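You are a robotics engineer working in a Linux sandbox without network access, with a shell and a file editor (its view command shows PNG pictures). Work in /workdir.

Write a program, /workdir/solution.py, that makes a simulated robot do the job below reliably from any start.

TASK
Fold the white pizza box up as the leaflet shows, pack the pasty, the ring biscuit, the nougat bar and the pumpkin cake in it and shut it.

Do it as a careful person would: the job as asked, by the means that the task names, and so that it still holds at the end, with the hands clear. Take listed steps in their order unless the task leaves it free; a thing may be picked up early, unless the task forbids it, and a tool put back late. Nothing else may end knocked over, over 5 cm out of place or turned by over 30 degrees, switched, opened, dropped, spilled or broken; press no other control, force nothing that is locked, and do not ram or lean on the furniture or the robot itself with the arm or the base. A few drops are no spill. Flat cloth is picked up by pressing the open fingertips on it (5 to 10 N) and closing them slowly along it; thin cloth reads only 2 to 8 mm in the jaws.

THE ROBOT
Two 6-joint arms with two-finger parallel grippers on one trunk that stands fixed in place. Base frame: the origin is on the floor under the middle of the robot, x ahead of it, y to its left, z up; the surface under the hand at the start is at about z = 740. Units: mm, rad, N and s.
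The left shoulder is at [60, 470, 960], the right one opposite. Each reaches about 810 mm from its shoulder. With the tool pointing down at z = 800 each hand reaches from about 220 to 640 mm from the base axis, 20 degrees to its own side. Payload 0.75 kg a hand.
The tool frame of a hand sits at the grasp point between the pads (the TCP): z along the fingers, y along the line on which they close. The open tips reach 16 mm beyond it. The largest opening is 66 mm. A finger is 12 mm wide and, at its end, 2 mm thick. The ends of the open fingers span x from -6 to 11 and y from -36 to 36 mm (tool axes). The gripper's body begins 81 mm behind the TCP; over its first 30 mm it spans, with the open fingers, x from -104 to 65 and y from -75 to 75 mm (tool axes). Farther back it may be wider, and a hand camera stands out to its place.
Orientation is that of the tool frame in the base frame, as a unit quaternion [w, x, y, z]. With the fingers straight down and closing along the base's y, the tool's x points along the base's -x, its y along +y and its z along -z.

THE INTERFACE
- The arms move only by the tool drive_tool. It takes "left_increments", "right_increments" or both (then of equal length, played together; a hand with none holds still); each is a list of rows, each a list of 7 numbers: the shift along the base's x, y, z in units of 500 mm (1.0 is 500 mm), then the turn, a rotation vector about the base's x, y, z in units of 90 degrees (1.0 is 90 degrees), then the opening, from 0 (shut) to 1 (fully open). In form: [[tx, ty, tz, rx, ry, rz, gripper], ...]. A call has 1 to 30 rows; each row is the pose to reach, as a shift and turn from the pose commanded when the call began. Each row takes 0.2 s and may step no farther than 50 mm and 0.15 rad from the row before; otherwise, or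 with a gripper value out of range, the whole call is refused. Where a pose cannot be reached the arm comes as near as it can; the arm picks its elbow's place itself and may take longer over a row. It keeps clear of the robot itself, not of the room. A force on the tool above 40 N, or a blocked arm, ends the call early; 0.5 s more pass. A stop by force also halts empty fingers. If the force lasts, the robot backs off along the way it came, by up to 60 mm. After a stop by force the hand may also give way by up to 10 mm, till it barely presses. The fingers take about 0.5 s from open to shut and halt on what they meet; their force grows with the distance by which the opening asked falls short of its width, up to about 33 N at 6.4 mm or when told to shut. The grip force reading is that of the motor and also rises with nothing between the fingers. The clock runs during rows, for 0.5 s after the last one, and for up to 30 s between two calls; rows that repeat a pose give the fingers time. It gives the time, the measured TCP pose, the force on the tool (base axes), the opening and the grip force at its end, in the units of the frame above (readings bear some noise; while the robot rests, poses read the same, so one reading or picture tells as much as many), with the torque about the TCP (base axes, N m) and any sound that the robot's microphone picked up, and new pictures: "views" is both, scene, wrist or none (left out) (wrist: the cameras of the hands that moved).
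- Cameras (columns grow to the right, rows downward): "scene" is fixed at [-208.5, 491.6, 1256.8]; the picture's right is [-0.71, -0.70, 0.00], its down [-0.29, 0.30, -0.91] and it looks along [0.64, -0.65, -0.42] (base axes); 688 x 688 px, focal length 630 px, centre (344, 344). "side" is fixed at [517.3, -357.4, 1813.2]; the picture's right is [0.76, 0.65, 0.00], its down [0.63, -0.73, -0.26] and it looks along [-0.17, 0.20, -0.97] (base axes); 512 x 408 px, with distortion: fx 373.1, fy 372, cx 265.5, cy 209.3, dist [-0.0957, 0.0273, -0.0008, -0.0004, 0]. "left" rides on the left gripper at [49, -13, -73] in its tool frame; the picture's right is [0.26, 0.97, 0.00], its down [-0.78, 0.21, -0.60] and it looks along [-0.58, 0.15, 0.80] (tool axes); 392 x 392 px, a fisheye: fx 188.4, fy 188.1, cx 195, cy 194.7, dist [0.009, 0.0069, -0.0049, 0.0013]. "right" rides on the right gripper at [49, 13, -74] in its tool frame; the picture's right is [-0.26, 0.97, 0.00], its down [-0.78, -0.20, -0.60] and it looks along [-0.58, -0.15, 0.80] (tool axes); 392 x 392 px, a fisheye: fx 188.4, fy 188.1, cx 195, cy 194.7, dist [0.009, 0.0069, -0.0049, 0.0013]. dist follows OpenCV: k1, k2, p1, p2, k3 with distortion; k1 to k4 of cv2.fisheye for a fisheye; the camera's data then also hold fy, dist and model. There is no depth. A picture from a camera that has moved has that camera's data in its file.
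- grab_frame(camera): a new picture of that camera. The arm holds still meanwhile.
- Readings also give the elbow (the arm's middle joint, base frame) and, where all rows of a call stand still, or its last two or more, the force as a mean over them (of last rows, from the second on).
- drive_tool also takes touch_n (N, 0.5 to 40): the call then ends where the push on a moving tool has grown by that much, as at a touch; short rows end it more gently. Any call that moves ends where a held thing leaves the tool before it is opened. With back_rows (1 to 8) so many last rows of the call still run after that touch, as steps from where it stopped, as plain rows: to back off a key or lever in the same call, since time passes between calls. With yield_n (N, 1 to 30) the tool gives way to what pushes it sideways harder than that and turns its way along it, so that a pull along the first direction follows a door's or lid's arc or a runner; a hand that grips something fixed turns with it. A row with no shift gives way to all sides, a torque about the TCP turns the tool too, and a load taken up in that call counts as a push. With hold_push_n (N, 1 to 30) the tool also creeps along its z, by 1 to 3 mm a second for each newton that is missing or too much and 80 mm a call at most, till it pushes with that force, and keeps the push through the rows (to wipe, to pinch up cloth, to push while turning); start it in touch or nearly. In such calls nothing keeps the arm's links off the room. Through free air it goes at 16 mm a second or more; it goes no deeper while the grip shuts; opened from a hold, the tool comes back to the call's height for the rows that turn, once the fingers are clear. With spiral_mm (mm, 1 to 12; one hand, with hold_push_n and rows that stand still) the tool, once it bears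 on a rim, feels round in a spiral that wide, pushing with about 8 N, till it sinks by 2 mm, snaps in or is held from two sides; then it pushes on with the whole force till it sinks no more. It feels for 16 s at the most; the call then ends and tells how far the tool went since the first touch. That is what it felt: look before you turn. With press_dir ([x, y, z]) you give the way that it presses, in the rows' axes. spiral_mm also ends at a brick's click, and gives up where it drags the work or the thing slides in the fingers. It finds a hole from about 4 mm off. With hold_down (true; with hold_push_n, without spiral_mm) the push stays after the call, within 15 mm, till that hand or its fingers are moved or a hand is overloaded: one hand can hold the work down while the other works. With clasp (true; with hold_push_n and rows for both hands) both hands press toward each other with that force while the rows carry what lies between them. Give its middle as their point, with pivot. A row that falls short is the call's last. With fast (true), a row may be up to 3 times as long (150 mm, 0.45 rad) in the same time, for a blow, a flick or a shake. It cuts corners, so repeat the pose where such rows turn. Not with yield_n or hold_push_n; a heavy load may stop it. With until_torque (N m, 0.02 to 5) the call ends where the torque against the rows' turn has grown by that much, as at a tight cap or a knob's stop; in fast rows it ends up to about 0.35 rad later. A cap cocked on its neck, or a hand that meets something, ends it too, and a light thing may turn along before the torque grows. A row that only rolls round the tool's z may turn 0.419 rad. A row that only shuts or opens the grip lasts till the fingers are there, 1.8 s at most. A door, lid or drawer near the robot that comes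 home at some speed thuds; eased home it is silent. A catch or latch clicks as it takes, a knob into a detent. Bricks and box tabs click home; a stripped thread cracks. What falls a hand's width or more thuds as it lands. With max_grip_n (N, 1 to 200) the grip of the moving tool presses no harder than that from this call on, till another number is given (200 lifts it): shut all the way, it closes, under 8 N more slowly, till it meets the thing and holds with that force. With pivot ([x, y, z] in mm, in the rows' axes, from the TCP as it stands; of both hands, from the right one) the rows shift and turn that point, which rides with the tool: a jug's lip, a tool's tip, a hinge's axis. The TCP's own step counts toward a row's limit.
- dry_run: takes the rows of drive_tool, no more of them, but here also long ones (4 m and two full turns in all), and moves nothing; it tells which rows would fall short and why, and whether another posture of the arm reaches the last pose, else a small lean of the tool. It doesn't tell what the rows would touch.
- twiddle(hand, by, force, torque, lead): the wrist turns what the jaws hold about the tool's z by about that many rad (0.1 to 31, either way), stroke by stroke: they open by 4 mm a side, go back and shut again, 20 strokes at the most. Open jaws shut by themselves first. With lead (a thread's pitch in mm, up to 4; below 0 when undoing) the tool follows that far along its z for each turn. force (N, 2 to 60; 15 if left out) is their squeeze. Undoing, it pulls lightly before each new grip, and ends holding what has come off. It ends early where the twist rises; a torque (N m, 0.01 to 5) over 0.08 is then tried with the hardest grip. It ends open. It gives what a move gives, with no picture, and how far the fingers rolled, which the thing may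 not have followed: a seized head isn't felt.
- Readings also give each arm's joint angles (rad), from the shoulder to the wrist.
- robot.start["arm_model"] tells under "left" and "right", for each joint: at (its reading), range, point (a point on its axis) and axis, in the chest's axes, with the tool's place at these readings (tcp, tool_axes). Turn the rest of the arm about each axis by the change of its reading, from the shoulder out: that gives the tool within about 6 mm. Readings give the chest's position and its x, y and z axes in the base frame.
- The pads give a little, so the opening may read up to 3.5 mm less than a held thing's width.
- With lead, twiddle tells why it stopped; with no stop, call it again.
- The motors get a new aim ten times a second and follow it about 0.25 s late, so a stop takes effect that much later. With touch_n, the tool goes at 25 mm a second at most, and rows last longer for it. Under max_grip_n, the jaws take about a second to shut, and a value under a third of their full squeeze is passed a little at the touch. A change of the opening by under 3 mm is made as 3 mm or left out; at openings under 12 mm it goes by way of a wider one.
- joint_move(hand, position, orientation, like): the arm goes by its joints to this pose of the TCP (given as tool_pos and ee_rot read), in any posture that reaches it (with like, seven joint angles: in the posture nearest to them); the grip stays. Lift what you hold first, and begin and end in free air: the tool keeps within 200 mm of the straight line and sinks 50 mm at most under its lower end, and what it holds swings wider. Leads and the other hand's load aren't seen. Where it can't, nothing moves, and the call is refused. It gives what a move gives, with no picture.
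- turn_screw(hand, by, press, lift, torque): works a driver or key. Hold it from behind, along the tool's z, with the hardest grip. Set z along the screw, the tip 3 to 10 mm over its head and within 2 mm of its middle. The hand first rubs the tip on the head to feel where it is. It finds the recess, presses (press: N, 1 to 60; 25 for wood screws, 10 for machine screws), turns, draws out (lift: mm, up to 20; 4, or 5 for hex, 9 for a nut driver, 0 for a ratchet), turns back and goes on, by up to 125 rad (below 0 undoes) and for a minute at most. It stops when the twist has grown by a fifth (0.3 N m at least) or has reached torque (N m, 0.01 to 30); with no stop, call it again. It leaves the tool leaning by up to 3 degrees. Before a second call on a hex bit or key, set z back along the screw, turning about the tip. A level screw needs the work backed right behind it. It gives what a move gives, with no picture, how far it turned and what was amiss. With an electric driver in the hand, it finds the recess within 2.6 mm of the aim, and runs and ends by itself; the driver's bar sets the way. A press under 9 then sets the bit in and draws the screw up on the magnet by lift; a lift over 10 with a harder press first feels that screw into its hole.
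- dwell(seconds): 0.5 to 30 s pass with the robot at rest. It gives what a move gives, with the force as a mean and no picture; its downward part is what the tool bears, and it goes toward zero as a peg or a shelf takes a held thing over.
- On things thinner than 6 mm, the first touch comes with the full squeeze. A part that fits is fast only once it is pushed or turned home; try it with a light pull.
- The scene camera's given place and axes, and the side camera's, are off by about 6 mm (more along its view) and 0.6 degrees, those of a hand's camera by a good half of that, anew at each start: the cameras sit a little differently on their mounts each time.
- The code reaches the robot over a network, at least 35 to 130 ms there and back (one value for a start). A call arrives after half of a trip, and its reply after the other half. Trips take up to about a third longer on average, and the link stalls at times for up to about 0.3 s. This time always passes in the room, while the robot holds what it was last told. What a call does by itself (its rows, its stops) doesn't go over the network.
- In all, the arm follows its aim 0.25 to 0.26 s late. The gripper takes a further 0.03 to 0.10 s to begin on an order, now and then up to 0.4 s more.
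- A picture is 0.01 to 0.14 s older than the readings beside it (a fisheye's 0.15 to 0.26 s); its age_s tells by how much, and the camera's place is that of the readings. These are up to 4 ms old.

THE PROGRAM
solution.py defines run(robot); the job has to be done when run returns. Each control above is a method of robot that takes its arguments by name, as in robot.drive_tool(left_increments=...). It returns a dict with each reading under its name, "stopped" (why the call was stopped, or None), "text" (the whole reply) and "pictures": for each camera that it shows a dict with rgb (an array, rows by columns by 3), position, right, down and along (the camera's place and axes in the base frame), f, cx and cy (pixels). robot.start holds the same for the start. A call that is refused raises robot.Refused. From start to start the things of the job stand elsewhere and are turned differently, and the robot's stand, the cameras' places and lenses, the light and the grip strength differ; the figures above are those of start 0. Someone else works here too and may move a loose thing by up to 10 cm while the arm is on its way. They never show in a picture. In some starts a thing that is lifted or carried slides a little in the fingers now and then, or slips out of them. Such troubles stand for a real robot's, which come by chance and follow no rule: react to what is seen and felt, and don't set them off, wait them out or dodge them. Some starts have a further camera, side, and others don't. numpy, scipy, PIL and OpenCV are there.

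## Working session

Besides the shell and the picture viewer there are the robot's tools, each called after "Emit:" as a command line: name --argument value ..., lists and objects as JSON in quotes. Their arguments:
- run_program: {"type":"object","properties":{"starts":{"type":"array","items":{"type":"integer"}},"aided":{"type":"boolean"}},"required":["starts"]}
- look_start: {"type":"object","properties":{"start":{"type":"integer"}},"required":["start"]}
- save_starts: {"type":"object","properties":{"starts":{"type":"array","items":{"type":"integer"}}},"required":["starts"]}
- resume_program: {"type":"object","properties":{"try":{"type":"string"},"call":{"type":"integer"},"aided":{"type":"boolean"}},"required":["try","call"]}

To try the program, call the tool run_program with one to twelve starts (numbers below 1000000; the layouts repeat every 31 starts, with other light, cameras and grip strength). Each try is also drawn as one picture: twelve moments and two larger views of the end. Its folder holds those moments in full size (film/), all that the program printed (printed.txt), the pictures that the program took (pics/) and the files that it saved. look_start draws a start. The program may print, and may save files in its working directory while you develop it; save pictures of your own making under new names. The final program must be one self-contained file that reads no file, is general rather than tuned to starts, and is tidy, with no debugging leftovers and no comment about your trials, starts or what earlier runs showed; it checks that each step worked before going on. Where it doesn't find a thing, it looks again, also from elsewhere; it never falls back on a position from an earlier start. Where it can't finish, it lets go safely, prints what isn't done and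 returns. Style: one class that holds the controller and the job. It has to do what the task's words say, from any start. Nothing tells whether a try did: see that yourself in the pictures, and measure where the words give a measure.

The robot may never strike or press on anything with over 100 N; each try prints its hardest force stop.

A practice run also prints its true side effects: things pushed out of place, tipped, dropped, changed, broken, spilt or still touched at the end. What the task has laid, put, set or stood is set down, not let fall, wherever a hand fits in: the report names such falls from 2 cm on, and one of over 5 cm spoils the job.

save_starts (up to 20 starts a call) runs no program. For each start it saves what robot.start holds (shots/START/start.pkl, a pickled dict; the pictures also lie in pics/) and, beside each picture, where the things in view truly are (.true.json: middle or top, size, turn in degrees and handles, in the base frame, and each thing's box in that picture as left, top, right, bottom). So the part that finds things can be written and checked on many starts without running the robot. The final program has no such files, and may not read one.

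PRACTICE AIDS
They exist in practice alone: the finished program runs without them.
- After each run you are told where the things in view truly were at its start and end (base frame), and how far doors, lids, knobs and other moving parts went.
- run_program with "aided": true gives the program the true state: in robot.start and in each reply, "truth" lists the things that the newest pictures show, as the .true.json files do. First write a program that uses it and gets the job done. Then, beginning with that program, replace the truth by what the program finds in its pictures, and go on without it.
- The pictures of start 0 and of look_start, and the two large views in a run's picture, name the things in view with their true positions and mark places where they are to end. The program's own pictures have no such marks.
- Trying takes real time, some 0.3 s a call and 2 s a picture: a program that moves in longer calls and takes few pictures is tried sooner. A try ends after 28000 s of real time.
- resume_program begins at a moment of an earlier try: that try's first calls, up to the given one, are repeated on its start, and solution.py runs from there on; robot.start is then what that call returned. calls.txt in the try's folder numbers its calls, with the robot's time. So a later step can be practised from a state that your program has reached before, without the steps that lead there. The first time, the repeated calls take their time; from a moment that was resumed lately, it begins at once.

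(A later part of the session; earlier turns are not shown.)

```bash
cd /workdir; cat dev/p_geo.py
```

```text
"""Folds the pizza box, packs the four foods in it and shuts it.

Units are mm, N and s; angles of panels and of the hand's lean are in degrees. Poses are 4 x 4 matrices.
The box frame has its origin under the middle of the base, x toward the left side and y toward the front wall.
"""
import re
from contextlib import suppress
from functools import partial
from itertools import product

import cv2
import numpy as np
from scipy.ndimage import map_coordinates
from scipy.optimize import least_squares
from scipy.spatial.transform import Rotation

rad, deg, norm = np.radians, np.degrees, np.linalg.norm
TABLE = 740.0
PLATFORM_FRONT, PLATFORM_TOP = 165.0, 833.0
DOWN = np.diag([-1.0, 1.0, -1.0])


# ---------------------------------------------------------------- geometry

def rx(a):
    return np.array([[1, 0, 0], [0, np.cos(a), -np.sin(a)], [0, np.sin(a), np.cos(a)]])


def ry(a):
    return np.array([[np.cos(a), 0, np.sin(a)], [0, 1, 0], [-np.sin(a), 0, np.cos(a)]])


def rz(a):
    return np.array([[np.cos(a), -np.sin(a), 0], [np.sin(a), np.cos(a), 0], [0, 0, 1]])


def rexp(vector):
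    return cv2.Rodrigues(np.array(vector, float))[0]


def rlog(R):
    return Rotation.from_matrix(R).as_rotvec()


def pose(R=np.eye(3), p=(0, 0, 0)):
    T = np.eye(4)
    T[:3, :3], T[:3, 3] = R, p
    return T


def planar(x, y, angle, z=0.0):
    return pose(rz(rad(angle)), [x, y, z])


def raised(T, z):
    return planar(0, 0, 0, z) @ T


def heading(T):
    return deg(np.arctan2(T[1, 0], T[0, 0]))


def twist(x):
    """The pose of a shift x[:3] and a turn x[3:6]."""
    return pose(rexp(x[3:6]), x[:3])


def untwist(T):
    return np.r_[T[:3, 3], rlog(T[:3, :3])]


def inv(T):
    return pose(T[:3, :3].T, -T[:3, :3].T @ T[:3, 3])


def apply(T, points):
    return np.asarray(points, float) @ T[:3, :3].T + T[:3, 3]


def apply_all(poses, points):
    """The points as each of several poses places them."""
    return points @ poses[:, :3, :3].transpose(0, 2, 1) + poses[:, None, :3, 3]


def unit(v):
    return np.asarray(v, float) / (norm(v, axis=-1, keepdims=True) + 1e-12)


def lifted(points, z):
    points = np.asarray(points, float)
    return np.concatenate([points, np.full(points.shape[:-1] + (1,), z)], -1)


def apart(A, B):
    """Distance and angle (rad) between two poses."""
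    return norm(A[:3, 3] - B[:3, 3]), norm(rlog(B[:3, :3] @ A[:3, :3].T))


def blend(A, B, s):
    return pose(rexp(rlog(B[:3, :3] @ A[:3, :3].T) * s) @ A[:3, :3], A[:3, 3] + (B[:3, 3] - A[:3, 3]) * s)


def between(A, B, step, turn):
    """Poses from A (left out) to B in steps no longer than step and turn (rad)."""
    d, a = apart(A, B)
    n = int(max(d / step, a / turn)) + 1
    return [blend(A, B, i / n) for i in range(1, n + 1)]


# ---------------------------------------------------------------- arms

SIGN = {'left': -1, 'right': 1}
OTHER = {'left': 'right', 'right': 'left'}
SHOULDER = {'left': np.array([60, 470, 960.0]), 'right': np.array([60, -470, 960.0])}
UPPER_ARM, FOREARM, HAND = np.array([59.55, 0, 300]), 300.0, 199.7
LIMITS = np.array([[-3.054, 3.054], [-1.815, 1.2217], [0.035, 3.106], [-3.054, 3.054], [-1.832, 2.199],
                   [-3.054, 3.054]])
BAND = np.array([3.5, 9.5, 9, 4, 5.5, 3]) * 1e-3      # rad by which friction makes each joint trail
SAG = np.array([0, 55, 23, 80, 85, 0]) * 1e-3         # rad of sag for each metre of the hand's lever
STIFFNESS = np.array([150, 210, 210, 100, 150, 100.0])  # N m / rad
# Spread of an arm's unknown errors: joint zeros, place of its base, place of its camera.
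ARM_SPREAD = np.r_[[0.04] * 6, [3.0] * 3, [0.006] * 3, [3.5] * 3, [0.007] * 3]
TIP = np.array([2.5, 0, 16])                          # between the fingertips, in the tool frame
OPEN = 66.0
PRESS, EASY = 20.0, 12.0                              # N with which a fingertip holds the card down, or lightly
# Corners of a finger in the tool frame, y counted outward from its pad's end.
FINGER = np.array([[x, y, z] for xs, ys, z in (((-2, 7), (0, 2), 16), ((-27, 27), (5, 24), -41),
                                               ((-27, 27), (5, 40), -70)) for x in xs for y in ys], float)
# Corners of the gripper's rail, its two camera brackets and the wrist.
BODY = np.array([[x, side * y, z] for side in (1, -1) for x, y, z in (
    (-30, 75, -70), (30, 75, -70), (65, 25, -75), (-100, 22, -102), (-104, 22, -128), (-45, 45, -200), (45, 45, -200))])


def hand_points(gap, count=6):
    """Points on the outside of the hand, in the tool frame."""
    fingers = np.vstack([FINGER * [1, side, 1] + [0, side * gap / 2, 0] for side in (1, -1)]).reshape(2, 3, 4, 3)
    return np.vstack([np.linspace(fingers[:, :2], fingers[:, 1:], count, endpoint=False).reshape(-1, 3), BODY])


def chain(hand, q):
    """Tool pose, and a point on and the direction of each joint's axis."""
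    s = SIGN[hand]
    R1 = rz(s * q[0])
    R2 = R1 @ ry(q[1])
    R3 = R2 @ ry(q[2])
    R4 = R3 @ rz(s * q[3])
    R5 = R4 @ ry(q[4])
    elbow = SHOULDER[hand] + R2 @ UPPER_ARM
    wrist = elbow + R3[:, 2] * FOREARM
    points = np.array([SHOULDER[hand], SHOULDER[hand], elbow, wrist, wrist, wrist])
    axes = np.array([s * R1[:, 2], R1[:, 1], R1[:, 1], s * R3[:, 2], R4[:, 1], s * R5[:, 2]])
    return pose(R5 @ rz(s * q[5]), wrist + R5[:, 2] * HAND), points, axes


def forward(hand, q):
    return chain(hand, q)[0]


def jacobian(hand, q):
    T, points, axes = chain(hand, q)
    return np.cross(axes, T[:3, 3] - points).T


def levers(hand, q):
    """The lever (m) of the hand's weight about each joint."""
    T, points, axes = chain(hand, q)
    return (np.cross((T[:3, 3] + points[3]) / 2 - points, [0, 0, -1]) * axes).sum(1) / 1000


def inverse(hand, T):
    """Joint angles with the elbow up, or None where the pose is too far."""
    s = SIGN[hand]
    w = T[:3, 3] - T[:3, 2] * HAND - SHOULDER[hand]
    d, upper, bend = norm(w), norm(UPPER_ARM), np.arctan2(UPPER_ARM[0], UPPER_ARM[2])
    if not 150 < d < upper + FOREARM:
        return None
    azimuth = np.arctan2(w[1], w[0])
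    q1 = np.arctan2(np.hypot(w[0], w[1]), w[2]) - np.arccos((upper**2 + d**2 - FOREARM**2) / (2 * upper * d)) - bend
    q2 = np.pi - np.arccos((upper**2 + FOREARM**2 - d**2) / (2 * FOREARM * upper)) + bend
    M = (rz(azimuth) @ ry(q1 + q2)).T @ T[:3, :3]
    return np.array([s * azimuth, q1, q2, s * np.arctan2(M[1, 2], M[0, 2]), np.arccos(np.clip(M[2, 2], -1, 1)),
                     s * np.arctan2(M[2, 1], -M[2, 0])])


def wrist_bend(offsets, fingers):
    """The angle between forearm and fingers, for wrists at these offsets from the shoulder."""
    d, level = norm(offsets, axis=-1), unit(offsets * [1, 1, 0])
    cosine = (FOREARM**2 + d**2 - UPPER_ARM @ UPPER_ARM) / (2 * FOREARM * d)
    pitch = np.arccos(offsets[..., 2] / d) + np.arccos(np.clip(cosine, -1, 1))
    return np.arccos(np.clip(np.sin(pitch) * (level * fingers).sum(-1) + np.cos(pitch) * fingers[..., 2], -1, 1))


def true_tool(hand, q, errors):
    return pose(rexp(errors[9:12]), errors[6:9]) @ forward(hand, q + errors[:6])


# ---------------------------------------------------------------- the blank

def mirrored(outline):
    return [(-u, v) for u, v in outline][::-1]


HALF_WIDTH, HALF_LENGTH, WALL, CARD = 91.3, 95.6, 50.8, 2.0
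SIDE = [(HALF_WIDTH, -92.8), (142.1, -92.8), (142.1, 92.8), (HALF_WIDTH, 92.8)]
FRONT_EAR = [(94, 92.8), (140.6, 92.8), (140.6, 132.5), (129.5, 153.2), (94, 153.2)]
BACK_EAR = [(94, -92.8), (94, -149.2), (129.5, -149.2), (140.6, -128.5), (140.6, -92.8)]
TABBED_EDGE = [(85.8, 201.4), (69, 201.4), (67, 203.7), (34, 203.7), (32, 201.4)]
WING = [(87.1, -151), (87.1, -322.5), (131, -305), (131, -197.4), (124.5, -183.5), (115, -169.5), (103, -157.5)]
# Each panel of the flat blank: parent, a point on its crease, the crease's direction, outline (anticlockwise).
PANELS = {
    'base': (None, (0, 0), (1, 0), [(-HALF_WIDTH, -HALF_LENGTH), (HALF_WIDTH, -HALF_LENGTH),
                                    (HALF_WIDTH, HALF_LENGTH), (-HALF_WIDTH, HALF_LENGTH)]),
    'left side': ('base', (HALF_WIDTH, 0), (0, -1), SIDE),
    'right side': ('base', (-HALF_WIDTH, 0), (0, 1), mirrored(SIDE)),
    'left front ear': ('left side', (117, 92.8), (1, 0), FRONT_EAR),
    'right front ear': ('right side', (-117, 92.8), (1, 0), mirrored(FRONT_EAR)),
    'left back ear': ('left side', (117, -92.8), (-1, 0), BACK_EAR),
    'right back ear': ('right side', (-117, -92.8), (-1, 0), mirrored(BACK_EAR)),
    'front wall': ('base', (0, HALF_LENGTH), (1, 0),
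                   [(-92.3, HALF_LENGTH), (92.3, HALF_LENGTH), (92.3, 146.3), (-92.3, 146.3)]),
    'wall top': ('front wall', (0, 146.3), (1, 0), [(-89.4, 146.3), (89.4, 146.3), (89.4, 152), (-89.4, 152)]),
    'inner wall': ('wall top', (0, 152), (1, 0), [(-89.4, 152), (89.4, 152)] + TABBED_EDGE + mirrored(TABBED_EDGE)),
    'back wall': ('base', (0, -HALF_LENGTH), (-1, 0),
                  [(-92.3, -146.3), (92.3, -146.3), (92.3, -HALF_LENGTH), (-92.3, -HALF_LENGTH)]),
    'lid': ('back wall', (0, -146.3), (-1, 0), [(-87.1, -329), (87.1, -329), (87.1, -146.3), (-87.1, -146.3)]),
    'left lid wing': ('lid', (87.1, -237), (0, -1), WING),
    'right lid wing': ('lid', (-87.1, -237), (0, 1), mirrored(WING)),
    'lid flap': ('lid', (0, -329), (-1, 0), [(-71.6, -371), (71.6, -371), (83, -329), (-83, -329)]),
}
TRAY, TRAY_FLOOR, LEAFLET = (290.0, 170.0), 4.0, 420.0
# Each food: length, width, height, and its place in the box.
FOODS = {'pasty': (76, 40, 20, (33, -40)), 'nougat bar': (80, 30, 18, (-36, -40)),
         'pumpkin cake': (60, 34, 20, (36, 37)), 'ring biscuit': (55, 55, 18, (-27, 36))}
SOFT_GRIP = 3.5
HOME = (400, -200, 3)                                 # where the box stands best for both arms


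def panel_poses(angles):
    """Where each panel goes from its place in the flat blank, for these angles of the creases."""
    poses = {'base': np.eye(4)}
    for name, (parent, point, axis, _) in PANELS.items():
        if parent:
            R, p = rexp(lifted(axis, 0) * rad(angles.get(name, 0.0))), lifted(point, CARD / 2)
            poses[name] = poses[parent] @ pose(R, p - R @ p)
    return poses


def crease(name):
    """The frame of a panel's crease in the flat blank: x runs out along the panel, z up."""
    _, point, axis, _ = PANELS[name]
    return planar(*point, deg(np.arctan2(axis[0], -axis[1])))


def springback(peak):
    """The angle at which a crease rests after it was bent so far."""
    return max(0.595 * (peak - 14.5), 0.0)


def pushing_gap(length, inside, angle, lean):
    """The opening at which the outer finger holds a panel at an angle, the inner one being so far inside its crease."""
    x, z = rz(-rad(lean))[:2, :2] @ [inside + length * np.cos(rad(angle)), length * np.sin(rad(angle))]
    return max(x - z * np.tan(rad(6)), (inside * np.sin(rad(angle)) + CARD / 2) / np.sin(rad(angle - lean)))


def along_outline(outline, step):
    """Points along a polygon, with its direction at each."""
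    corners = np.array(outline, float)
    points, directions = [], []
    for a, b in zip(corners, np.roll(corners, -1, 0)):
        n = max(int(norm(b - a) / step), 1)
        points += [a + (b - a) * (i + 0.5) / n for i in range(n)]
        directions += [unit(b - a)] * n
    return np.array(points), np.array(directions)


def dense(outline):
    corners = np.array(outline, float)
    return np.vstack([np.linspace(a, b, 8, endpoint=False) for a, b in zip(corners, np.roll(corners, -1, 0))])


RIMS = [along_outline(panel[3], 5.0) for panel in PANELS.values()]
RIM_PANEL = np.concatenate([[i] * len(points) for i, (points, _) in enumerate(RIMS)])
RIM_POINT, RIM_DIRECTION = (np.vstack(part) for part in zip(*RIMS))
FACES = {name: lifted(dense(panel[3]), CARD / 2) for name, panel in PANELS.items()}


# ---------------------------------------------------------------- hand poses at the box

# Swing and opening with which the hand folds an ear in, and with which it bends it on toward its side wall.
EAR_SWING = ((-5, 66), (-20, 48), (-12, 24), (30, 14), (70, 22), (74, 45), (72, 64))
EAR_PRESS = ((0, 30), (30, 22), (70, 24), (72, 45), (68, 62))


def astride(x, y, z, lean, opening, turn, tilt=0.0):
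    """Tool pose in a crease's frame with the inner fingertip at x, y, z and the other one outward of it.

    lean tips the hand inward, tilt along the crease; turn (1 or -1) picks the way round.
    """
    R = rx(-rad(tilt)) @ ry(-rad(lean)) @ rz(rad(90 * turn)) @ DOWN
    return pose(R, np.array([x, y, z]) - R @ (TIP + [0, turn * opening / 2, 0]))


def abreast(x, y, z, lean, turn=1):
    """Tool pose in a crease's frame with both fingertips along the crease, about x, y, z; lean tips it outward."""
    R = ry(rad(lean)) @ rz(rad(90 - 90 * turn)) @ DOWN
    return pose(R, np.array([x, y, z]) - R @ TIP)


def straddling(name, inside, turn, lean, opening, z=0, slant=0):
    """One fingertip on the card so far inside a crease, the other one outward of it."""
    return crease(name) @ astride(slant * max(z - 6, 0) - inside, 0, CARD + z, lean, opening, turn)


def folding(name, length):
    """For each way round, poses that the hand goes through in folding a panel up."""
    return {turn: [straddling(name, 62 - length, turn, lean, 58) for lean in (-2, 14, 22, 30, 38, 48)]
            + [straddling(name, min(length - 2, 45), turn, lean, 29) for lean in (20, 29, 38)] for turn in (1, -1)}


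def at_ear(name, turn, swing, opening, z=0, out=0):
    """One fingertip on the flat wall beside an ear, the other one swung round it toward the base."""
    right, back = 1 - 2 * ('right' in name), 1 - 2 * ('back' in name)
    frame = planar(right * (37.3 + out + 0.25 * max(z - 6, 0)), back * 132.8, 90 - right * (90 + back * swing))
    return frame @ astride(0, 0, CARD + z, 3.5, opening, turn)


def caging(inside, lean, opening, z=0):
    """The right hand astride the front wall, toward its far end."""
    return crease('front wall') @ astride(-inside, -45, CARD + z, lean, opening, -1)


def hooking(x, z, opening):
    """The left hand astride the front wall, toward its near end, leaning away from the right one."""
    return crease('front wall') @ astride(x, 50, z, -30, opening, 1, 15)


def steadying(inside, lean, opening, z=0):
    """The right hand astride the inner wall, between its tabs."""
    return crease('wall top') @ astride(-inside, -22, CARD + z, lean, opening, -1)


def scooping(x, z):
    """The left hand leaning outward beside the right one, its lower fingertip so far beyond the wall top's crease."""
    return crease('wall top') @ astride(x, 72, z, -38, -OPEN, -1, 18)


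def pinching(name, turn, z=0):
    """The fingers on both faces of a standing wall."""
    if name == 'front wall':
        return crease(name) @ astride(-3, 0, 26 + z, 0, 0, turn)
    return crease(name) @ astride(0.1 * (26 + z), 0, 26 + z, -6, 0, turn)


def holding_side(z=0):
    """The left hand on the near side wall, leaning toward the front."""
    return crease('front wall') @ abreast(-62 + 0.6 * z, HALF_WIDTH, 28 + z, 38)
< truncated lines 357-361 >
...erp(angle, [0, 10, 20, 45, 85], [0, 3, 8, 25, 46]))
    T[:3, 3] = apply(panel_poses({'back wall': angle})['lid'], [-87.1, -192, 26]) - z * T[:3, 2]
    return T


def behind_lid(turn, x, z, lean=-45):
    """The right hand behind the box, its upper fingertip leading."""
    return crease('back wall') @ astride(x, 0, z, lean, OPEN, turn)


def before_wall(x, z, lean=45):
    """The left hand in front of the box, its fingertips side by side."""
    return crease('front wall') @ abreast(x, 0, z, lean)


def on_flap(gape, bend, off=3, out=24):
    """The left fingertips on the outside of the flap, with the lid still open by so many degrees."""
    flap = panel_poses({'back wall': 90, 'lid': 90 - gape, 'lid flap': bend})['lid flap'] @ crease('lid flap')
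    x, _, z = apply(inv(crease('front wall')) @ flap, [out, 0, -off])
    return before_wall(x, z)


def holding_food(lean):
    """Tool pose in a food's frame (x along it, the origin under its middle), the fingers on its long sides."""
    R = ry(rad(lean)) @ DOWN
    return pose(R, [0, 0, 10.5] - R @ (TIP - [0, 0, 7]))


def laying(name, lean):
    """The poses in which the hand, so leaning, can lay a food in its place without touching the walls."""
    _, width, _, place = FOODS[name]
    poses = [planar(*place, angle, CARD) @ holding_food(lean) for angle in (90, -90)]
    points = [apply(T, hand_points(width + 4)) for T in poses]
    return [T for T, p in zip(poses, points) if np.abs(p[p[:, 2] < WALL + 3, :2]).max() < 88]


# ---------------------------------------------------------------- pictures

def camera_pose(picture):
    u, _, v = np.linalg.svd(np.array([picture['right'], picture['down'], picture['along']], float).T)
    return pose(u @ v, picture['position'])


def project(picture, X):
    """Pixels of points given in the camera's frame."""
    if picture.get('model') == 'fisheye':
        k = picture['dist']
        r = np.hypot(X[..., 0], X[..., 1]) + 1e-9
        t = np.minimum(np.arctan2(r, X[..., 2]), 1.5)
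        scale = t * np.polyval([k[3], k[2], k[1], k[0], 1], t * t) / r
        x, y = X[..., 0] * scale, X[..., 1] * scale
    else:
        z = np.maximum(X[..., 2], 1.0)
        x, y = X[..., 0] / z, X[..., 1] / z
        if picture.get('model'):
            k1, k2, p1, p2, k3 = picture['dist']
            r2 = np.minimum(x * x + y * y, 1.5)
            scale = np.polyval([k3, k2, k1, 1], r2)
            x, y = (x * scale + 2 * p1 * x * y + p2 * (r2 + 2 * x * x),
                    y * scale + p1 * (r2 + 2 * y * y) + 2 * p2 * x * y)
    return np.stack([picture['f'] * x + picture['cx'], picture.get('fy', picture['f']) * y + picture['cy']], -1)


def in_view(picture, px, margin=6):
    rows, columns = picture['rgb'].shape[:2]
    ok = (px > margin).all(-1) & (px[..., 0] < columns - 1 - margin) & (px[..., 1] < rows - 1 - margin)
    if 'clear' in picture:
        ok &= map_coordinates(picture['clear'], [px[..., 1], px[..., 0]], order=0) > 0
    return ok


def clear_part(picture, tool, gap):
    """The part of a hand camera's picture that its own gripper doesn't hide; tool is in the camera's frame."""
    clear = np.zeros(picture['rgb'].shape[:2], np.uint8)
    cv2.circle(clear, (int(picture['cx']), int(picture['cy'])), 203, 1, -1)
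    for side in (1, -1):
        corners = FINGER * [1, side, 1] + [0, side * gap / 2, 0]
        edges = np.linspace(corners[:-4], corners[4:], 5).reshape(-1, 3)
        cv2.fillConvexPoly(clear, cv2.convexHull(np.int32(project(picture, apply(tool, edges)))), 0)
    rail = project(picture, apply(tool, [[0, y, -66] for y in np.linspace(-110, 110, 23)]))
    cv2.fillPoly(clear, [np.int32(np.vstack([rail, [[rail[-1, 0], 999], [rail[0, 0], 999]]]))], 0)
    return cv2.erode(clear, np.ones((7, 7), np.uint8))


def sample(image, px):
    return map_coordinates(image, [px[..., 1], px[..., 0]], order=1, mode='nearest')


def channels(picture):
    """Red, green and blue, lightly smoothed."""
    return np.moveaxis(cv2.GaussianBlur(picture['rgb'].astype(np.float32), (0, 0), 0.7), 2, 0)


def top_view(picture, camera, frame, xs, ys):
    """The picture laid on the x-y plane of a frame (rows follow ys), and where it shows that plane."""
    px = project(picture, apply(inv(camera) @ frame, lifted(np.dstack(np.meshgrid(xs, ys)), 0))).astype(np.float32)
    image = cv2.remap(picture['rgb'].astype(np.float32), px[..., 0], px[..., 1], cv2.INTER_LINEAR)
    return image, in_view(picture, px)


def box_mask(picture, T, angles, zoom=2):
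    """The box's silhouette, T being its pose in the camera's frame."""
    mask = np.zeros(np.array(picture['rgb'].shape[:2]) * zoom, np.uint8)
    for name, P in panel_poses(angles).items():
        px = (project(picture, apply(T @ P, FACES[name])) + 0.5) * zoom - 0.5
        cv2.fillPoly(mask, [np.int32(np.clip(px, -9000, 9000) * 8)], 1, shift=3)
    return mask


def rim_points(T, angles, panel, points):
    P = T @ np.array(list(panel_poses(angles).values()))
    return np.einsum('nij,nj->ni', P[panel, :3, :3], points) + P[panel, :3, 3]


def silhouette(picture, T, angles):
    """Points of the panels' rims that lie on the silhouette: panel, place in the blank, pixel, outward normal."""
    eyes = np.array([inv(T @ P)[2, 3] for P in panel_poses(angles).values()])
    points = np.c_[RIM_POINT, np.where(eyes[RIM_PANEL] > 1, CARD - 0.3, 0.3)]
    seen = rim_points(T, angles, RIM_PANEL, points)
    px = project(picture, seen)
    ahead = project(picture, rim_points(T, angles, RIM_PANEL, points + lifted(RIM_DIRECTION, 0))) - px
    normal = unit(np.c_[ahead[:, 1], -ahead[:, 0]])
    mask = box_mask(picture, T, angles).astype(np.float32)
    cover = sample(mask, (px[:, None] + normal[:, None] * np.array([-6, -4, -2, 2, 4, 6])[:, None] + 0.25) * 2)
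    before, behind = cover[:, :3].mean(1), cover[:, 3:].mean(1)
    normal *= np.sign(before - behind)[:, None]
    spaced = np.diff(np.floor(np.cumsum(norm(ahead, axis=1)) * 2), prepend=-1) > 0
    steep = unit(seen) @ T[:3, 2] < -0.36
    ok = (np.abs(before - behind) > 0.9) & in_view(picture, px) & spaced & steep
    return RIM_PANEL[ok], points[ok], px[ok], normal[ok]


def card_edges(red, blue, px, normal, reach):
    """Along each normal, the offset of the clearest step from white card to table, and whether there is one."""
    s = np.arange(-reach - 4, reach + 4.01, 0.5)
    line = px[:, None] + normal[:, None] * s[None, :, None]
    r, b = sample(red, line), sample(blue, line)
    whiteness = b / (r + 8)
    fall = b[:, 2:-6] - b[:, 6:-2]
    likely = (r[:, 8:] > 0.4 * r[:, :-8]) & (r[:, 8:] > 50) & (whiteness[:, :-8] > whiteness[:, 8:] + 0.06)
    score = fall * likely * (1 - 0.3 * np.abs(s[4:-4]) / reach)
    rows, best = np.arange(len(px))[:, None], 4 + np.argmax(score[:, 4:-4], 1)[:, None]
    near = np.arange(-3, 4)
    weight = np.maximum(fall[rows, best + near] - 0.4 * fall[rows, best], 0)
    offset = s[best[:, 0] + 4] + (weight * near * 0.5).sum(1) / (weight.sum(1) + 1e-6)
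    return offset, score[rows, best][:, 0] > 14


def fit_outline(picture, place, spread, reaches):
    """Fits the box's silhouette to a picture.

    place(x) gives the box's pose in the camera's frame and its angles; x starts at zero, with this spread.
    Returns x, its information matrix, the number of points that lie on an edge, and their share of all.
    """
    red, _, blue = channels(picture)
    spread = np.r_[spread, 0.4]                       # the last one: pixels by which glare widens the card
    x, information, hits, share = np.zeros(len(spread)), np.eye(len(spread)), 0, 0.0
    for reach in reaches:
        panel, points, px, normal = silhouette(picture, *place(x[:-1] * spread[:-1]))
        if len(px) < 20:
            break
        offset, found = card_edges(red, blue, px, normal, reach)
        target, tried = px + normal * offset[:, None], len(px)
        found &= in_view(picture, target)
        panel, points, target, normal = panel[found], points[found], target[found], normal[found]

        def misses(y):
            at = project(picture, rim_points(*place(y[:-1] * spread[:-1]), panel, points))
            return ((at - target) * normal).sum(1) + y[-1] * spread[-1]

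        miss = misses(x)
        J = np.array([misses(x + 0.02 * e) - miss for e in np.eye(len(x))]).T / 0.02
        step = np.zeros(len(x))
        for scale in np.maximum(reach * np.array([0.6, 0.4, 0.25, 0.17, 0.17, 0.17]), 0.5):
            weight = 1 / (1 + ((miss + J @ step) / scale) ** 2) / (0.6 + scale) ** 2
            information = J.T @ (J * weight[:, None])
            step = np.linalg.solve(information + np.eye(len(x)), -J.T @ (miss * weight) - x)
        x = x + step
        hits = int((np.abs(miss + J @ step) < 1).sum())
        share = hits / tried
    covariance = np.linalg.inv(information + np.diag([1e-6] * (len(x) - 1) + [1])) * np.outer(spread, spread)
    return x[:-1] * spread[:-1], covariance[:-1, :-1], hits, share


def grid(x_range, y_range, cell):
    return np.arange(*x_range, cell), np.arange(*y_range, cell)


def stacked_views(views, height, xs, ys):
    """Top views of a level plane from several pictures; not a number where a picture shows it badly."""
    images = []
    for picture, camera in views:
        image, seen = top_view(picture, camera, planar(0, 0, 0, height), xs, ys)
        seen &= np.hypot(*np.meshgrid(xs - camera[0, 3], ys - camera[1, 3])) < 1.7 * (camera[2, 3] - height)
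        images.append(np.where(seen[..., None], image, np.nan))
    return np.array(images)


def quantile(stack, share):
    """A quantile along the first axis, leaving out what is not a number."""
    index = np.int32((np.isfinite(stack).sum(0) - 1).clip(0) * share + 0.5)
    return np.take_along_axis(np.sort(stack, 0), index[None], 0)[0]


def whiteness(image):
    return image[..., 2] / (image[..., 0] + 8)


def drawn(shapes, xs, ys):
    """A mask of polygons on a grid."""
    mask = np.zeros((len(ys), len(xs)), np.uint8)
    for shape in shapes:
        cv2.fillPoly(mask, [np.int32((shape[:, :2] - [xs[0], ys[0]]) / (xs[1] - xs[0]) * 8)], 1, shift=3)
    return mask


def matches(image, xs, ys, shapes, band, angles):
    """For each angle, the place where an image is highest on the shapes and lowest round them; best first."""
    cell = xs[1] - xs[0]
    half = int((max(norm(shape[:, :2], axis=1).max() for shape in shapes) + band) / cell) + 1
    span, found = np.arange(-half, half + 1) * cell, []
    for angle in angles:
        inside = drawn([apply(planar(0, 0, angle), shape) for shape in shapes], span, span)
        around = cv2.dilate(inside, cv2.getStructuringElement(cv2.MORPH_ELLIPSE, (2 * int(band / cell) + 1,) * 2)) - inside
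        score = cv2.filter2D(np.float32(np.nan_to_num(image)), -1, np.float32(inside / inside.sum() - around / around.sum()),
                             borderType=cv2.BORDER_CONSTANT)
        row, column = np.unravel_index(np.argmax(score), score.shape)
        found.append((score[row, column], planar(xs[column], ys[row], angle, TABLE)))
    return sorted(found, key=lambda item: -item[0])


def rectangle(length, width):
    return np.array([[1, 1, 0], [-1, 1, 0], [-1, -1, 0], [1, -1, 0]]) * [length / 2, width / 2, 0]


def box_shapes(angles):
    return [apply(P, FACES[name]) for name, P in panel_poses(angles).items()]


def box_candidates(picture, camera, angles, count):
    """Places on the table where the picture looks most like the box, best first."""
    xs, ys = grid((-150, 1150), (-1000, 600), 8.0)
    image, seen = top_view(picture, camera, planar(0, 0, 0, TABLE), xs, ys)
    seen &= image[..., 0] > 70
    if seen.sum() < 500:
        return []
    low, high = np.percentile(whiteness(image)[seen], [25, 95])
    card = np.clip(3 * (2 * whiteness(image) - low - high) / (high - low + 0.05), -1, 1) * seen
    best = []
    for _, B in matches(card, xs, ys, box_shapes(angles), 36, range(-60, 61, 4)):
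        if all(apart(B, other)[0] > 40 or apart(B, other)[1] > 0.12 for other in best):
            best.append(B)
    return best[:count]


def edge_field(stack, faint):
    """Where top views agree on an edge: its direction of rise as a complex number, at most 1 in size."""
    down, across = np.gradient(stack, axis=(1, 2))
    rise = np.nan_to_num(across + 1j * down)
    return (rise / (np.abs(rise) + faint)).sum(0) / (np.isfinite(across + down).sum(0) + 0.5)


def match_outline(field, xs, ys, points, directions, angles, order=1):
    """Score and place where an outline lies best on an edge field that rises inward; its worse half counts.

    With order 2 the field holds doubled directions, which are the same for a rise and a fall.
    """
    cell = xs[1] - xs[0]
    half, best = int(norm(points, axis=1).max() / cell) + 2, (-1, None)
    images = [cv2.GaussianBlur(np.float32(image), (0, 0), 0.7) for image in (field.real, field.imag)]
    for angle in angles:
        turn, score = np.exp(1j * rad(angle)), np.inf
        for part in np.array_split(np.arange(len(points)), 2):
            at, kernel = points[part] @ [1, 1j] * turn / cell, np.zeros((2 * half + 1,) * 2, complex)
            np.add.at(kernel, (np.int32(at.imag + half + 0.5), np.int32(at.real + half + 0.5)),
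                      (directions[part] @ [1j, -1] * turn) ** order / len(part))
            score = np.minimum(score, sum(cv2.filter2D(image, -1, np.float32(weights), borderType=cv2.BORDER_CONSTANT)
                                          for image, weights in zip(images, (kernel.real, kernel.imag))))
        row, column = np.unravel_index(np.argmax(score), score.shape)
        if score[row, column] > best[0]:
            best = (score[row, column], planar(xs[column], ys[row], angle, TABLE))
    return best


def find_tray(views):
    """The middle of the dark tray, x along it, or None."""
    xs, ys = grid((100, 950), (-250, 500), 4.0)
    field = edge_field(-np.log(stacked_views(views, TABLE + 7, xs, ys)[..., 0] + 10), 0.1)
    score, tray = match_outline(field, xs, ys, *along_outline(rectangle(*TRAY)[:, :2], 4), range(0, 180, 2))
    return tray if score > 0.12 else None


def survey(views, box):
    """The x of the table's near edge, and the middle of the leaflet's foot (x pointing behind it), if it is near."""
    xs, ys = grid((60, 1000), (-750, 350), 4.0)
    stack = stacked_views(views, TABLE, xs, ys)
    rise = edge_field(np.log(stack[..., 0] + 10), 0.1).real[(ys > -450) & (ys < 200)].mean(0)
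    edge = xs[np.argmax(np.convolve(rise, np.ones(3), 'same') * (xs < box[0, 3] - 90))]
    blank = cv2.dilate(drawn([apply(box, shape) for shape in box_shapes({})], xs, ys), np.ones((3, 3), np.uint8))
    field = edge_field(whiteness(stack), 0.04) * (blank == 0) * (xs > box[0, 3])
    points, directions = along_outline(rectangle(LEAFLET, LEAFLET)[:, :2] + [LEAFLET / 2, 0], 4)
    low = points[:, 0] < 40
    score, leaflet = match_outline(field, xs, ys, points[low], directions[low], range(-45, 46))
    return edge, leaflet if score > 0.2 else planar(xs[-1], 0, 0, TABLE)
```

```bash
cd /workdir; sed -n 352,364p dev/p_geo.py; cat dev/p_ctl.py; cat dev/p_see.py
```

```text
def holding_side(z=0):
    """The left hand on the near side wall, leaning toward the front."""
    return crease('front wall') @ abreast(-62 + 0.6 * z, HALF_WIDTH, 28 + z, 38)


def holding_wing(angle, z=0):
    """The right hand on the near wing, close to the lid's crease, with the back wall raised by an angle."""
    T = crease('back wall') @ abreast(0, 0, 0, -np.interp(angle, [0, 10, 20, 45, 85], [0, 3, 8, 25, 46]))
    T[:3, 3] = apply(panel_poses({'back wall': angle})['lid'], [-87.1, -192, 26]) - z * T[:3, 2]
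    return T



class Trouble(Exception):
    """A step can't be done or didn't work."""


class Packer:
    """Controls both arms and does the job."""

    def __init__(self, robot):
        self.robot = robot
        self.now = {}                                     # the latest readings
        self.note(robot.start)
        self.errors = {hand: np.zeros(18) for hand in SIGN}
        self.mount = {hand: inv(self.read(hand)) @ camera_pose(robot.start['pictures'][hand]) for hand in SIGN}
        self.command = {hand: self.read(hand) for hand in SIGN}
        self.aim = {hand: self.read(hand) for hand in SIGN}
        self.opening = {hand: OPEN for hand in SIGN}
        self.drift = {hand: np.zeros(6) for hand in SIGN}  # which way each joint went last, -1 to 1
        self.bias = {hand: np.zeros(6) for hand in SIGN}
        self.unsure = set(SIGN)                           # hands whose commanded pose is known only roughly
        self.heard = ''
        self.wary = 0                                     # more room to ask for, after a step went wrong
        self.box = None
        self.angles = {}                                  # of the creases that were worked on
        self.doubt = {}                                   # by how much these may be off
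        self.edge, self.leaflet, self.tray = None, None, None
        self.drawn = np.zeros(2)                          # how far the tray was drawn from its place
        self.packed = set()
        self.foods = {}                                   # the poses of those that are still to be packed

    # ------------------------------------------------------------ moving the arms

    def note(self, reply):
        self.now.update({key: value for key, value in reply.items() if key != 'pictures'})

    def call(self, control, **arguments):
        reply = getattr(self.robot, control)(**arguments)
        self.note(reply)
        self.heard += reply.get('heard') or ''
        return reply

    def read(self, hand):
        w, x, y, z = self.now[hand + '_ee_rot']
        return pose(Rotation.from_quat([x, y, z, w]).as_matrix(), self.now[hand + '_tool_pos'])

    def gap(self, hand):
        return self.now[hand + '_finger_gap']

    def joints(self, hand):
        """The joint readings, refined by the finer reading of the tool's position."""
        q = np.delete(self.now[hand + '_joint angles'], 2)
        J, miss = jacobian(hand, q), self.now[hand + '_tool_pos'] - forward(hand, q)[:3, 3]
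        return q + J.T @ np.linalg.solve(J @ J.T + 400 * np.eye(3), miss)

    def tool(self, hand):
        return true_tool(hand, self.joints(hand), self.errors[hand])

    def camera(self, hand, q=None):
        errors = self.errors[hand]
        return true_tool(hand, self.joints(hand) if q is None else q, errors) @ self.mount[hand] @ twist(errors[12:])

    def reach(self, hand, T):
        """Joint readings at which the tool truly is at T, or None."""
        errors = self.errors[hand]
        q = inverse(hand, inv(twist(errors[6:12])) @ T)
        if q is None:
            return None
        q -= errors[:6]
        return q if ((q > LIMITS[:, 0] + 0.05) & (q < LIMITS[:, 1] - 0.05)).all() and q[2] > 0.35 else None

    def solve(self, hand, T):
        q = self.reach(hand, T)
        if q is None:
            raise Trouble(f'the {hand} hand can not reach {T[:3, 3].round()}')
        return q

    def strain(self, hand, path):
        """How far the wrist has to roll for a path; infinite where the arm can't follow it."""
        qs = [self.reach(hand, T) for T in path]
        if any(q is None or q[4] < 0.1 for q in qs) or np.ptp([q[5] for q in qs]) > 3.3:
            return np.inf
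        return max(abs(q[5]) for q in qs)

    def slack(self, hand, path):
        """How far the joints keep from their limits on a path that the arm can follow."""
        qs = np.array([self.reach(hand, T) for T in path])
        return min((qs - LIMITS[:, 0]).min(), (LIMITS[:, 1] - qs).min()) - 0.05

    def synchronise(self, hand):
        """Rises a little by a joint move, after which the commanded pose is known exactly."""
        T = planar(0, 0, 0, 10) @ self.read(hand)
        x, y, z, w = Rotation.from_matrix(T[:3, :3]).as_quat()
        try:
            self.call('joint_move', hand=hand, position=T[:3, 3].tolist(), orientation=[w, x, y, z],
                      like=list(self.now[hand + '_joint angles']))
        except self.robot.Refused:
            return
        self.command[hand] = T
        self.aim[hand] = self.tool(hand)
        self.unsure.discard(hand)

    def drive(self, hand, commands, openings, **options):
        """Sends commanded poses as rows.

        Card sliding out of the fingers stops a call too, but is no reason to give up the move.
        """
        rows, last = [], self.command[hand]
        for T, opening in zip(commands, openings):
            rows += [(step, opening) for step in between(last, T, 45, 0.14)]
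            last = T
        while rows:
            start, part = self.command[hand], rows[:30]
            increments = [[*((T[:3, 3] - start[:3, 3]) / 500), *(rlog(T[:3, :3] @ start[:3, :3].T) / (np.pi / 2)),
                           float(np.clip(opening / OPEN, 0, 1))] for T, opening in part]
            reply = self.call('drive_tool', **{hand + '_increments': increments}, **options)
            stopped = reply['stopped'] or ('out of reach' if 'out of reach' in reply['text'] else None)
            if not stopped:
                (self.command[hand], self.opening[hand]), rows = part[-1], rows[30:]
                continue
            row = re.search(r'row (\d+)', stopped)
            done = min(int(row[1]), len(part)) if row else len(part)
            self.opening[hand], kept = part[done - 1][1], self.command[OTHER[hand]]
            for each in SIGN if 'left the tool' in stopped else [hand]:
                self.command[each] = forward(each, self.joints(each) - SAG * levers(each, self.joints(each)))
                self.unsure.add(each)
            if 'left the tool' not in stopped:
                raise Trouble(f'the {hand} hand was held up')
            if apart(kept, self.command[OTHER[hand]])[0] > 8:
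                self.drive(OTHER[hand], [kept], [self.opening[OTHER[hand]]])
            last = rows[min(done, len(rows) - 1)]
            rows = [(T, last[1]) for T in between(self.command[hand], last[0], 45, 0.14)] + rows[done + 1:]

    def follow(self, hand, path, openings=None, press=None, onward=False, learn=False, **options):
        """Takes the tool along true poses, making up for the joints' sag and friction.

        press is the downward force for each pose (or one for all); onward starts from the last aim instead of
        from where the tool is; learn corrects later moves by how this one ended.
        """
        openings = [self.opening[hand]] * len(path) if openings is None else list(openings)
        previous = self.solve(hand, self.aim[hand]) if onward else self.joints(hand)
        commands, run = [], np.zeros(6)
        for T, force in zip(path, np.broadcast_to(0 if press is None else press, len(path))):
            q = self.solve(hand, T)
            step, previous = q - previous, q
            self.drift[hand] = np.clip(self.drift[hand] + step / 0.0012, -1, 1)
            run = np.where(run * step < 0, 0, run) + step
            lever = levers(hand, q)
            band = (BAND + [0, 0.023 * lever[1], 0, 0, 0, 0]) * (1 if press is None else 0.7)
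            aim = q - SAG * lever + self.bias[hand] - jacobian(hand, q)[2] * force / 1000 / STIFFNESS
            commands.append(forward(hand, aim + band * self.drift[hand]))
        self.aim[hand] = path[-1]
        if press is None:
            self.drift[hand] *= 0.3
            commands += [commands[-1], forward(hand, aim + band * self.drift[hand])]
            openings += openings[-1:] * 2
        self.drive(hand, commands, openings, **options)
        if learn:
            self.bias[hand] += np.clip(q - self.joints(hand), -0.01, 0.01) * 0.6 * (np.abs(run) > 0.002)

    def line(self, hand, T, opening=None, step=25, hold=0, **options):
        start = self.aim[hand] if options.get('onward') else self.tool(hand)
        path = between(start, T, step, 0.09) + [T] * hold
        self.follow(hand, path, None if opening is None else [opening] * len(path), **options)

    def settle(self, hand, T, tolerance=1.0):
        for _ in range(3):
            if norm((self.tool(hand) - T)[:2, 3]) > tolerance:
                self.follow(hand, [T], learn=True)

    def travel(self, hand, T, opening=None, over=100):
        """Goes to T, crossing at least so high above the table."""
        here = self.tool(hand)
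        opening = self.opening[hand] if opening is None else opening
        over = max(over, self.height() + 40) if hand == 'right' else over
        if norm((T - here)[:2, 3]) < 60 and apart(here, T)[1] < 0.6:
            self.line(hand, T, opening)
        else:
            first, last = here.copy(), T.copy()
            first[2, 3], last[2, 3] = max(here[2, 3], TABLE + over), max(T[2, 3], TABLE + over)
            q0 = self.reach(hand, first)
            q0, q1 = self.joints(hand) if q0 is None else q0, self.solve(hand, last)
            n = int(max(apart(first, last)[0] / 35, np.abs(q1 - q0).max() / 0.12)) + 1
            path = []
            for s in np.linspace(0, 1, n + 1):
                F = true_tool(hand, q0 + (q1 - q0) * s, self.errors[hand])
                level = planar(0, 0, 0, first[2, 3] + (last - first)[2, 3] * s - F[2, 3]) @ F
                path.append(F if self.reach(hand, level) is None else level)
            path = [blend(here, path[0], 0.5)] + path + [blend(last, T, 0.5), T]
            self.follow(hand, path, [self.opening[hand]] * 2 + [opening] * (len(path) - 2))
        if apart(self.tool(hand), T)[0] > 15:
            raise Trouble(f'the {hand} hand was held up on its way')

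    def escape(self, hand):
        """Lets go and rises from wherever the hand is; if it leans on one fingertip, it stands up first."""
        T, gap = self.tool(hand), self.gap(hand)
        roll, opening = np.arcsin(T[2, 1]), min(gap + (20 if hand == 'right' else 10), OPEN)
        foot = apply(T, TIP - [0, np.sign(roll) * gap / 2, 0])
        with suppress(Trouble):
            if hand == 'right' and abs(roll) > 0.2 and foot[2] < TABLE + 9:
                openings, opening = np.linspace(gap, OPEN, 12), OPEN
                path = [pose(T[:3, :3] @ rx(-np.sign(T[2, 2]) * roll * s), foot) @ pose(p=[0, np.sign(roll) * g / 2, 0] - TIP)
                        for s, g in zip(np.linspace(0, 1, 12), openings)]
                self.follow(hand, path, openings, press=5)
        with suppress(Trouble):
            if T[2, 3] < TABLE + 130:
                self.follow(hand, [raised(self.tool(hand), z) for z in (2, 2, 2, *range(10, 101, 15))], [opening] * 10)
        self.synchronise(hand)

    def park(self, hand):
        T = pose(DOWN, [330, -350 * SIGN[hand], TABLE + 250])
        if apart(self.tool(hand), T)[0] > 30:
            self.travel(hand, T, over=160)

    # ------------------------------------------------------------ calibrating

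    def picture(self, name):
        """A new picture of a camera, and where that camera is."""
        return self.view(name, self.call('grab_frame', camera=name)['pictures'][name])

    def view(self, name, picture):
        if name not in SIGN:
            return picture, camera_pose(picture)
        return dict(picture, clear=clear_part(picture, inv(self.mount[name]), self.gap(name))), self.camera(name)

    def fit_freely(self, picture, camera, box):
        """The box's pose in the camera's frame, trusting neither: pose, covariance, hits, share."""
        start = inv(camera) @ box
        x, _, _, _ = fit_outline(picture, lambda x: (twist(x[:6]) @ start @ planar(*x[6:]), self.angles),
                                 [8] * 3 + [0.04] * 3 + [20, 20, 4], (22, 15, 10, 6))
        start = twist(x[:6]) @ start @ planar(*x[6:])
        x, covariance, hits, share = fit_outline(picture, lambda x: (twist(x) @ start, self.angles),
                                                 [10] * 3 + [0.04] * 3, (4, 3, 3))
        return twist(x) @ start, covariance, hits, share

    def search_box(self, views):
        """Finds the box anywhere on the table, roughly. Returns whether it did."""
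        best = (0, None)
        for picture, camera in views:
            for box in box_candidates(picture, camera, self.angles, 3):
                T, _, hits, share = self.fit_freely(picture, camera, box)
                found = camera @ T
                if share > 0.45 and hits > best[0] and found[2, 2] > 0.98 and abs(found[2, 3] - TABLE) < 45:
                    best = (hits, planar(*found[:2, 3], heading(found), TABLE))
        if best[0] > 80:
            self.box = best[1]
        return best[0] > 80

    def adjust(self, sights):
        """Fits the arms' errors and the box's place to sights of the box. Returns each sight's misfit."""
        hands = sorted({sight[0] for sight in sights})
        whiten = [np.linalg.inv(np.linalg.cholesky(covariance + np.diag([0.4] * 3 + [0.0015] * 3) ** 2))
                  for _, _, _, covariance in sights]

        def residuals(x):
            box = planar(*x[:3], TABLE)
            errors = dict(zip(hands, x[3:].reshape(-1, 18) * ARM_SPREAD))
            parts = []
            for (hand, q, T, _), W in zip(sights, whiten):
                camera = true_tool(hand, q, errors[hand]) @ self.mount[hand] @ twist(errors[hand][12:])
                parts.append(W @ untwist(T @ inv(box) @ camera))
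            return np.concatenate(parts + [x[3:]])

        x = np.concatenate([self.box[:2, 3], [heading(self.box)]] + [self.errors[hand] / ARM_SPREAD for hand in hands])
        fit = least_squares(residuals, x, loss='soft_l1', f_scale=2.0, max_nfev=30)
        self.box = planar(*fit.x[:3], TABLE)
        self.errors.update(zip(hands, fit.x[3:].reshape(-1, 18) * ARM_SPREAD))
        return norm(fit.fun[:6 * len(sights)].reshape(-1, 6), axis=1)

    def viewpoints(self, hand):
        """Varied tool poses from which a hand's camera sees the blank."""
        if hand == 'right':
            anchor = self.box
            plan = [(0, -60, 210, 0, 0, 0), (0, 40, 150, -45, 0, 25), (-20, 60, 170, -90, -25, 0),
                    (0, -40, 130, -90, 28, 0), (0, -150, 150, -110, 0, -20), (-40, -260, 140, 20, 0, 0),
                    (0, -250, 150, 90, -15, -20), (-20, -120, 130, 90, 28, 0), (0, -30, 140, 100, -28, 0),
                    (0, 20, 140, 140, 0, -25), (-30, -80, 130, 170, 0, 0), (-60, -30, 130, 0, -10, -30)]
        else:
            front = apply(self.box, [0, 120, 0])
            anchor = planar(np.clip(front[0] - 40, 300, 420), max(front[1] + 40, 20), 0, TABLE)
            plan = [(0, 80, 230, -90, 0, 0), (-40, 0, 150, -60, 0, 10), (0, -60, 130, -20, -10, 25),
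                    (40, -70, 150, -130, -25, 25), (0, -40, 130, -90, 10, 30), (100, 60, 190, -110, -20, 10),
                    (-40, 120, 180, -75, 10, -10), (-20, -80, 140, -160, -10, 30)]
        for x, y, height, turn, lean_x, lean_y in plan:
            R = rexp(rad([-lean_y, lean_x, 0])) @ rz(rad(turn)) @ DOWN
            p = apply(anchor, [x, y, height])
            p[0] = max(p[0], 290 - min(lean_x, 0) * 1.5)
            for _ in range(8):
                if self.reach(hand, pose(R, p)) is not None:
                    yield pose(R, p)
                    break
                p[:2] += 15 * unit((SHOULDER[hand] - p)[:2])

    def calibrate(self):
        """Learns from pictures of the flat blank how the hands truly stand against their readings.

        Returns those pictures, each with its camera's pose.
        """
        views = [self.view(name, picture) for name, picture in self.robot.start['pictures'].items()]
        for hand in SIGN:
            self.synchronise(hand)
        self.park('left')
        if not self.search_box(views):
            self.find_box()
        for _ in range(3):
            sights, pictures = [], []
            for hand in ('right', 'left'):
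                for T in list(self.viewpoints(hand)):
                    self.travel(hand, T)
                    picture, camera = self.picture(hand)
                    pictures.append((picture, hand, self.joints(hand)))
                    seen, covariance, hits, share = self.fit_freely(picture, camera, self.box)
                    if hits > 50 and share > 0.5:
                        sights.append((hand, self.joints(hand), seen, covariance))
                        misfit = self.adjust(sights)
                self.park(hand)
            good = [sight[0] for sight, miss in zip(sights, misfit) if miss < 6] if sights else []
            if good.count('right') >= 9 and good.count('left') >= 5:
                self.adjust([sight for sight, miss in zip(sights, misfit) if miss < 6])
                return [(picture, self.camera(hand, q)) for picture, hand, q in pictures]
            self.errors = {hand: np.zeros(18) for hand in SIGN}
            self.find_box()
        raise Trouble('the pictures of the blank do not agree')

    def find_box(self):
        """Looks for the box all over the table, from several places."""
        for y in (-300, -120, -450):
            self.travel('right', pose(DOWN, [340, y, TABLE + 260]), over=160)
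            if self.search_box([self.picture(name) for name in self.robot.start['pictures'] if name != 'left']):
                return
        raise Trouble('the box is not to be seen')

    def look_round(self, views):
        """Finds the table's edge, the leaflet and the tray."""
        self.edge, self.leaflet = survey(views, self.box)
        self.tray = self.seek_tray(views)
        self.park('left')

    def seek_tray(self, views):
        views = list(views)
        for height in (220, 290):
            for x, y, turn in ((330, 140, 0), (470, 200, 0), (440, 120, -60)):
                self.travel('left', pose(rz(rad(turn)) @ DOWN, [x - height + 220, y, TABLE + height]), OPEN)
                views.append(self.picture('left'))
            tray = find_tray(views)
            if tray is not None:
                return tray
        raise Trouble('the tray is not to be seen')

    # ------------------------------------------------------------ keeping track of the box

    def expect(self, name, angle, doubt):
        self.angles[name], self.doubt[name] = angle, doubt

    def height(self):
        """How high the box stands."""
        return rim_points(np.eye(4), self.angles, RIM_PANEL, lifted(RIM_POINT, 1))[:, 2].max()

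    def overviews(self, focus):
        """Poses from which the right hand looks down on a point of the box, the handiest first."""
        here, poses = self.tool('right'), []
        over = 260 if self.angles.get('back wall', 0) > 10 else 175
        for turn in (0, 90, 180, -90):
            T = self.box @ planar(*focus, turn, over) @ pose(DOWN)
            T[0, 3] = max(T[0, 3], 260)
            for _ in range(8):
                if self.reach('right', T) is not None:
                    poses.append(T)
                    break
                T[:2, 3] += 15 * unit((SHOULDER['right'] - T[:3, 3])[:2])
        return sorted(poses, key=lambda T: abs(self.reach('right', T)[5] - self.joints('right')[5]))
```

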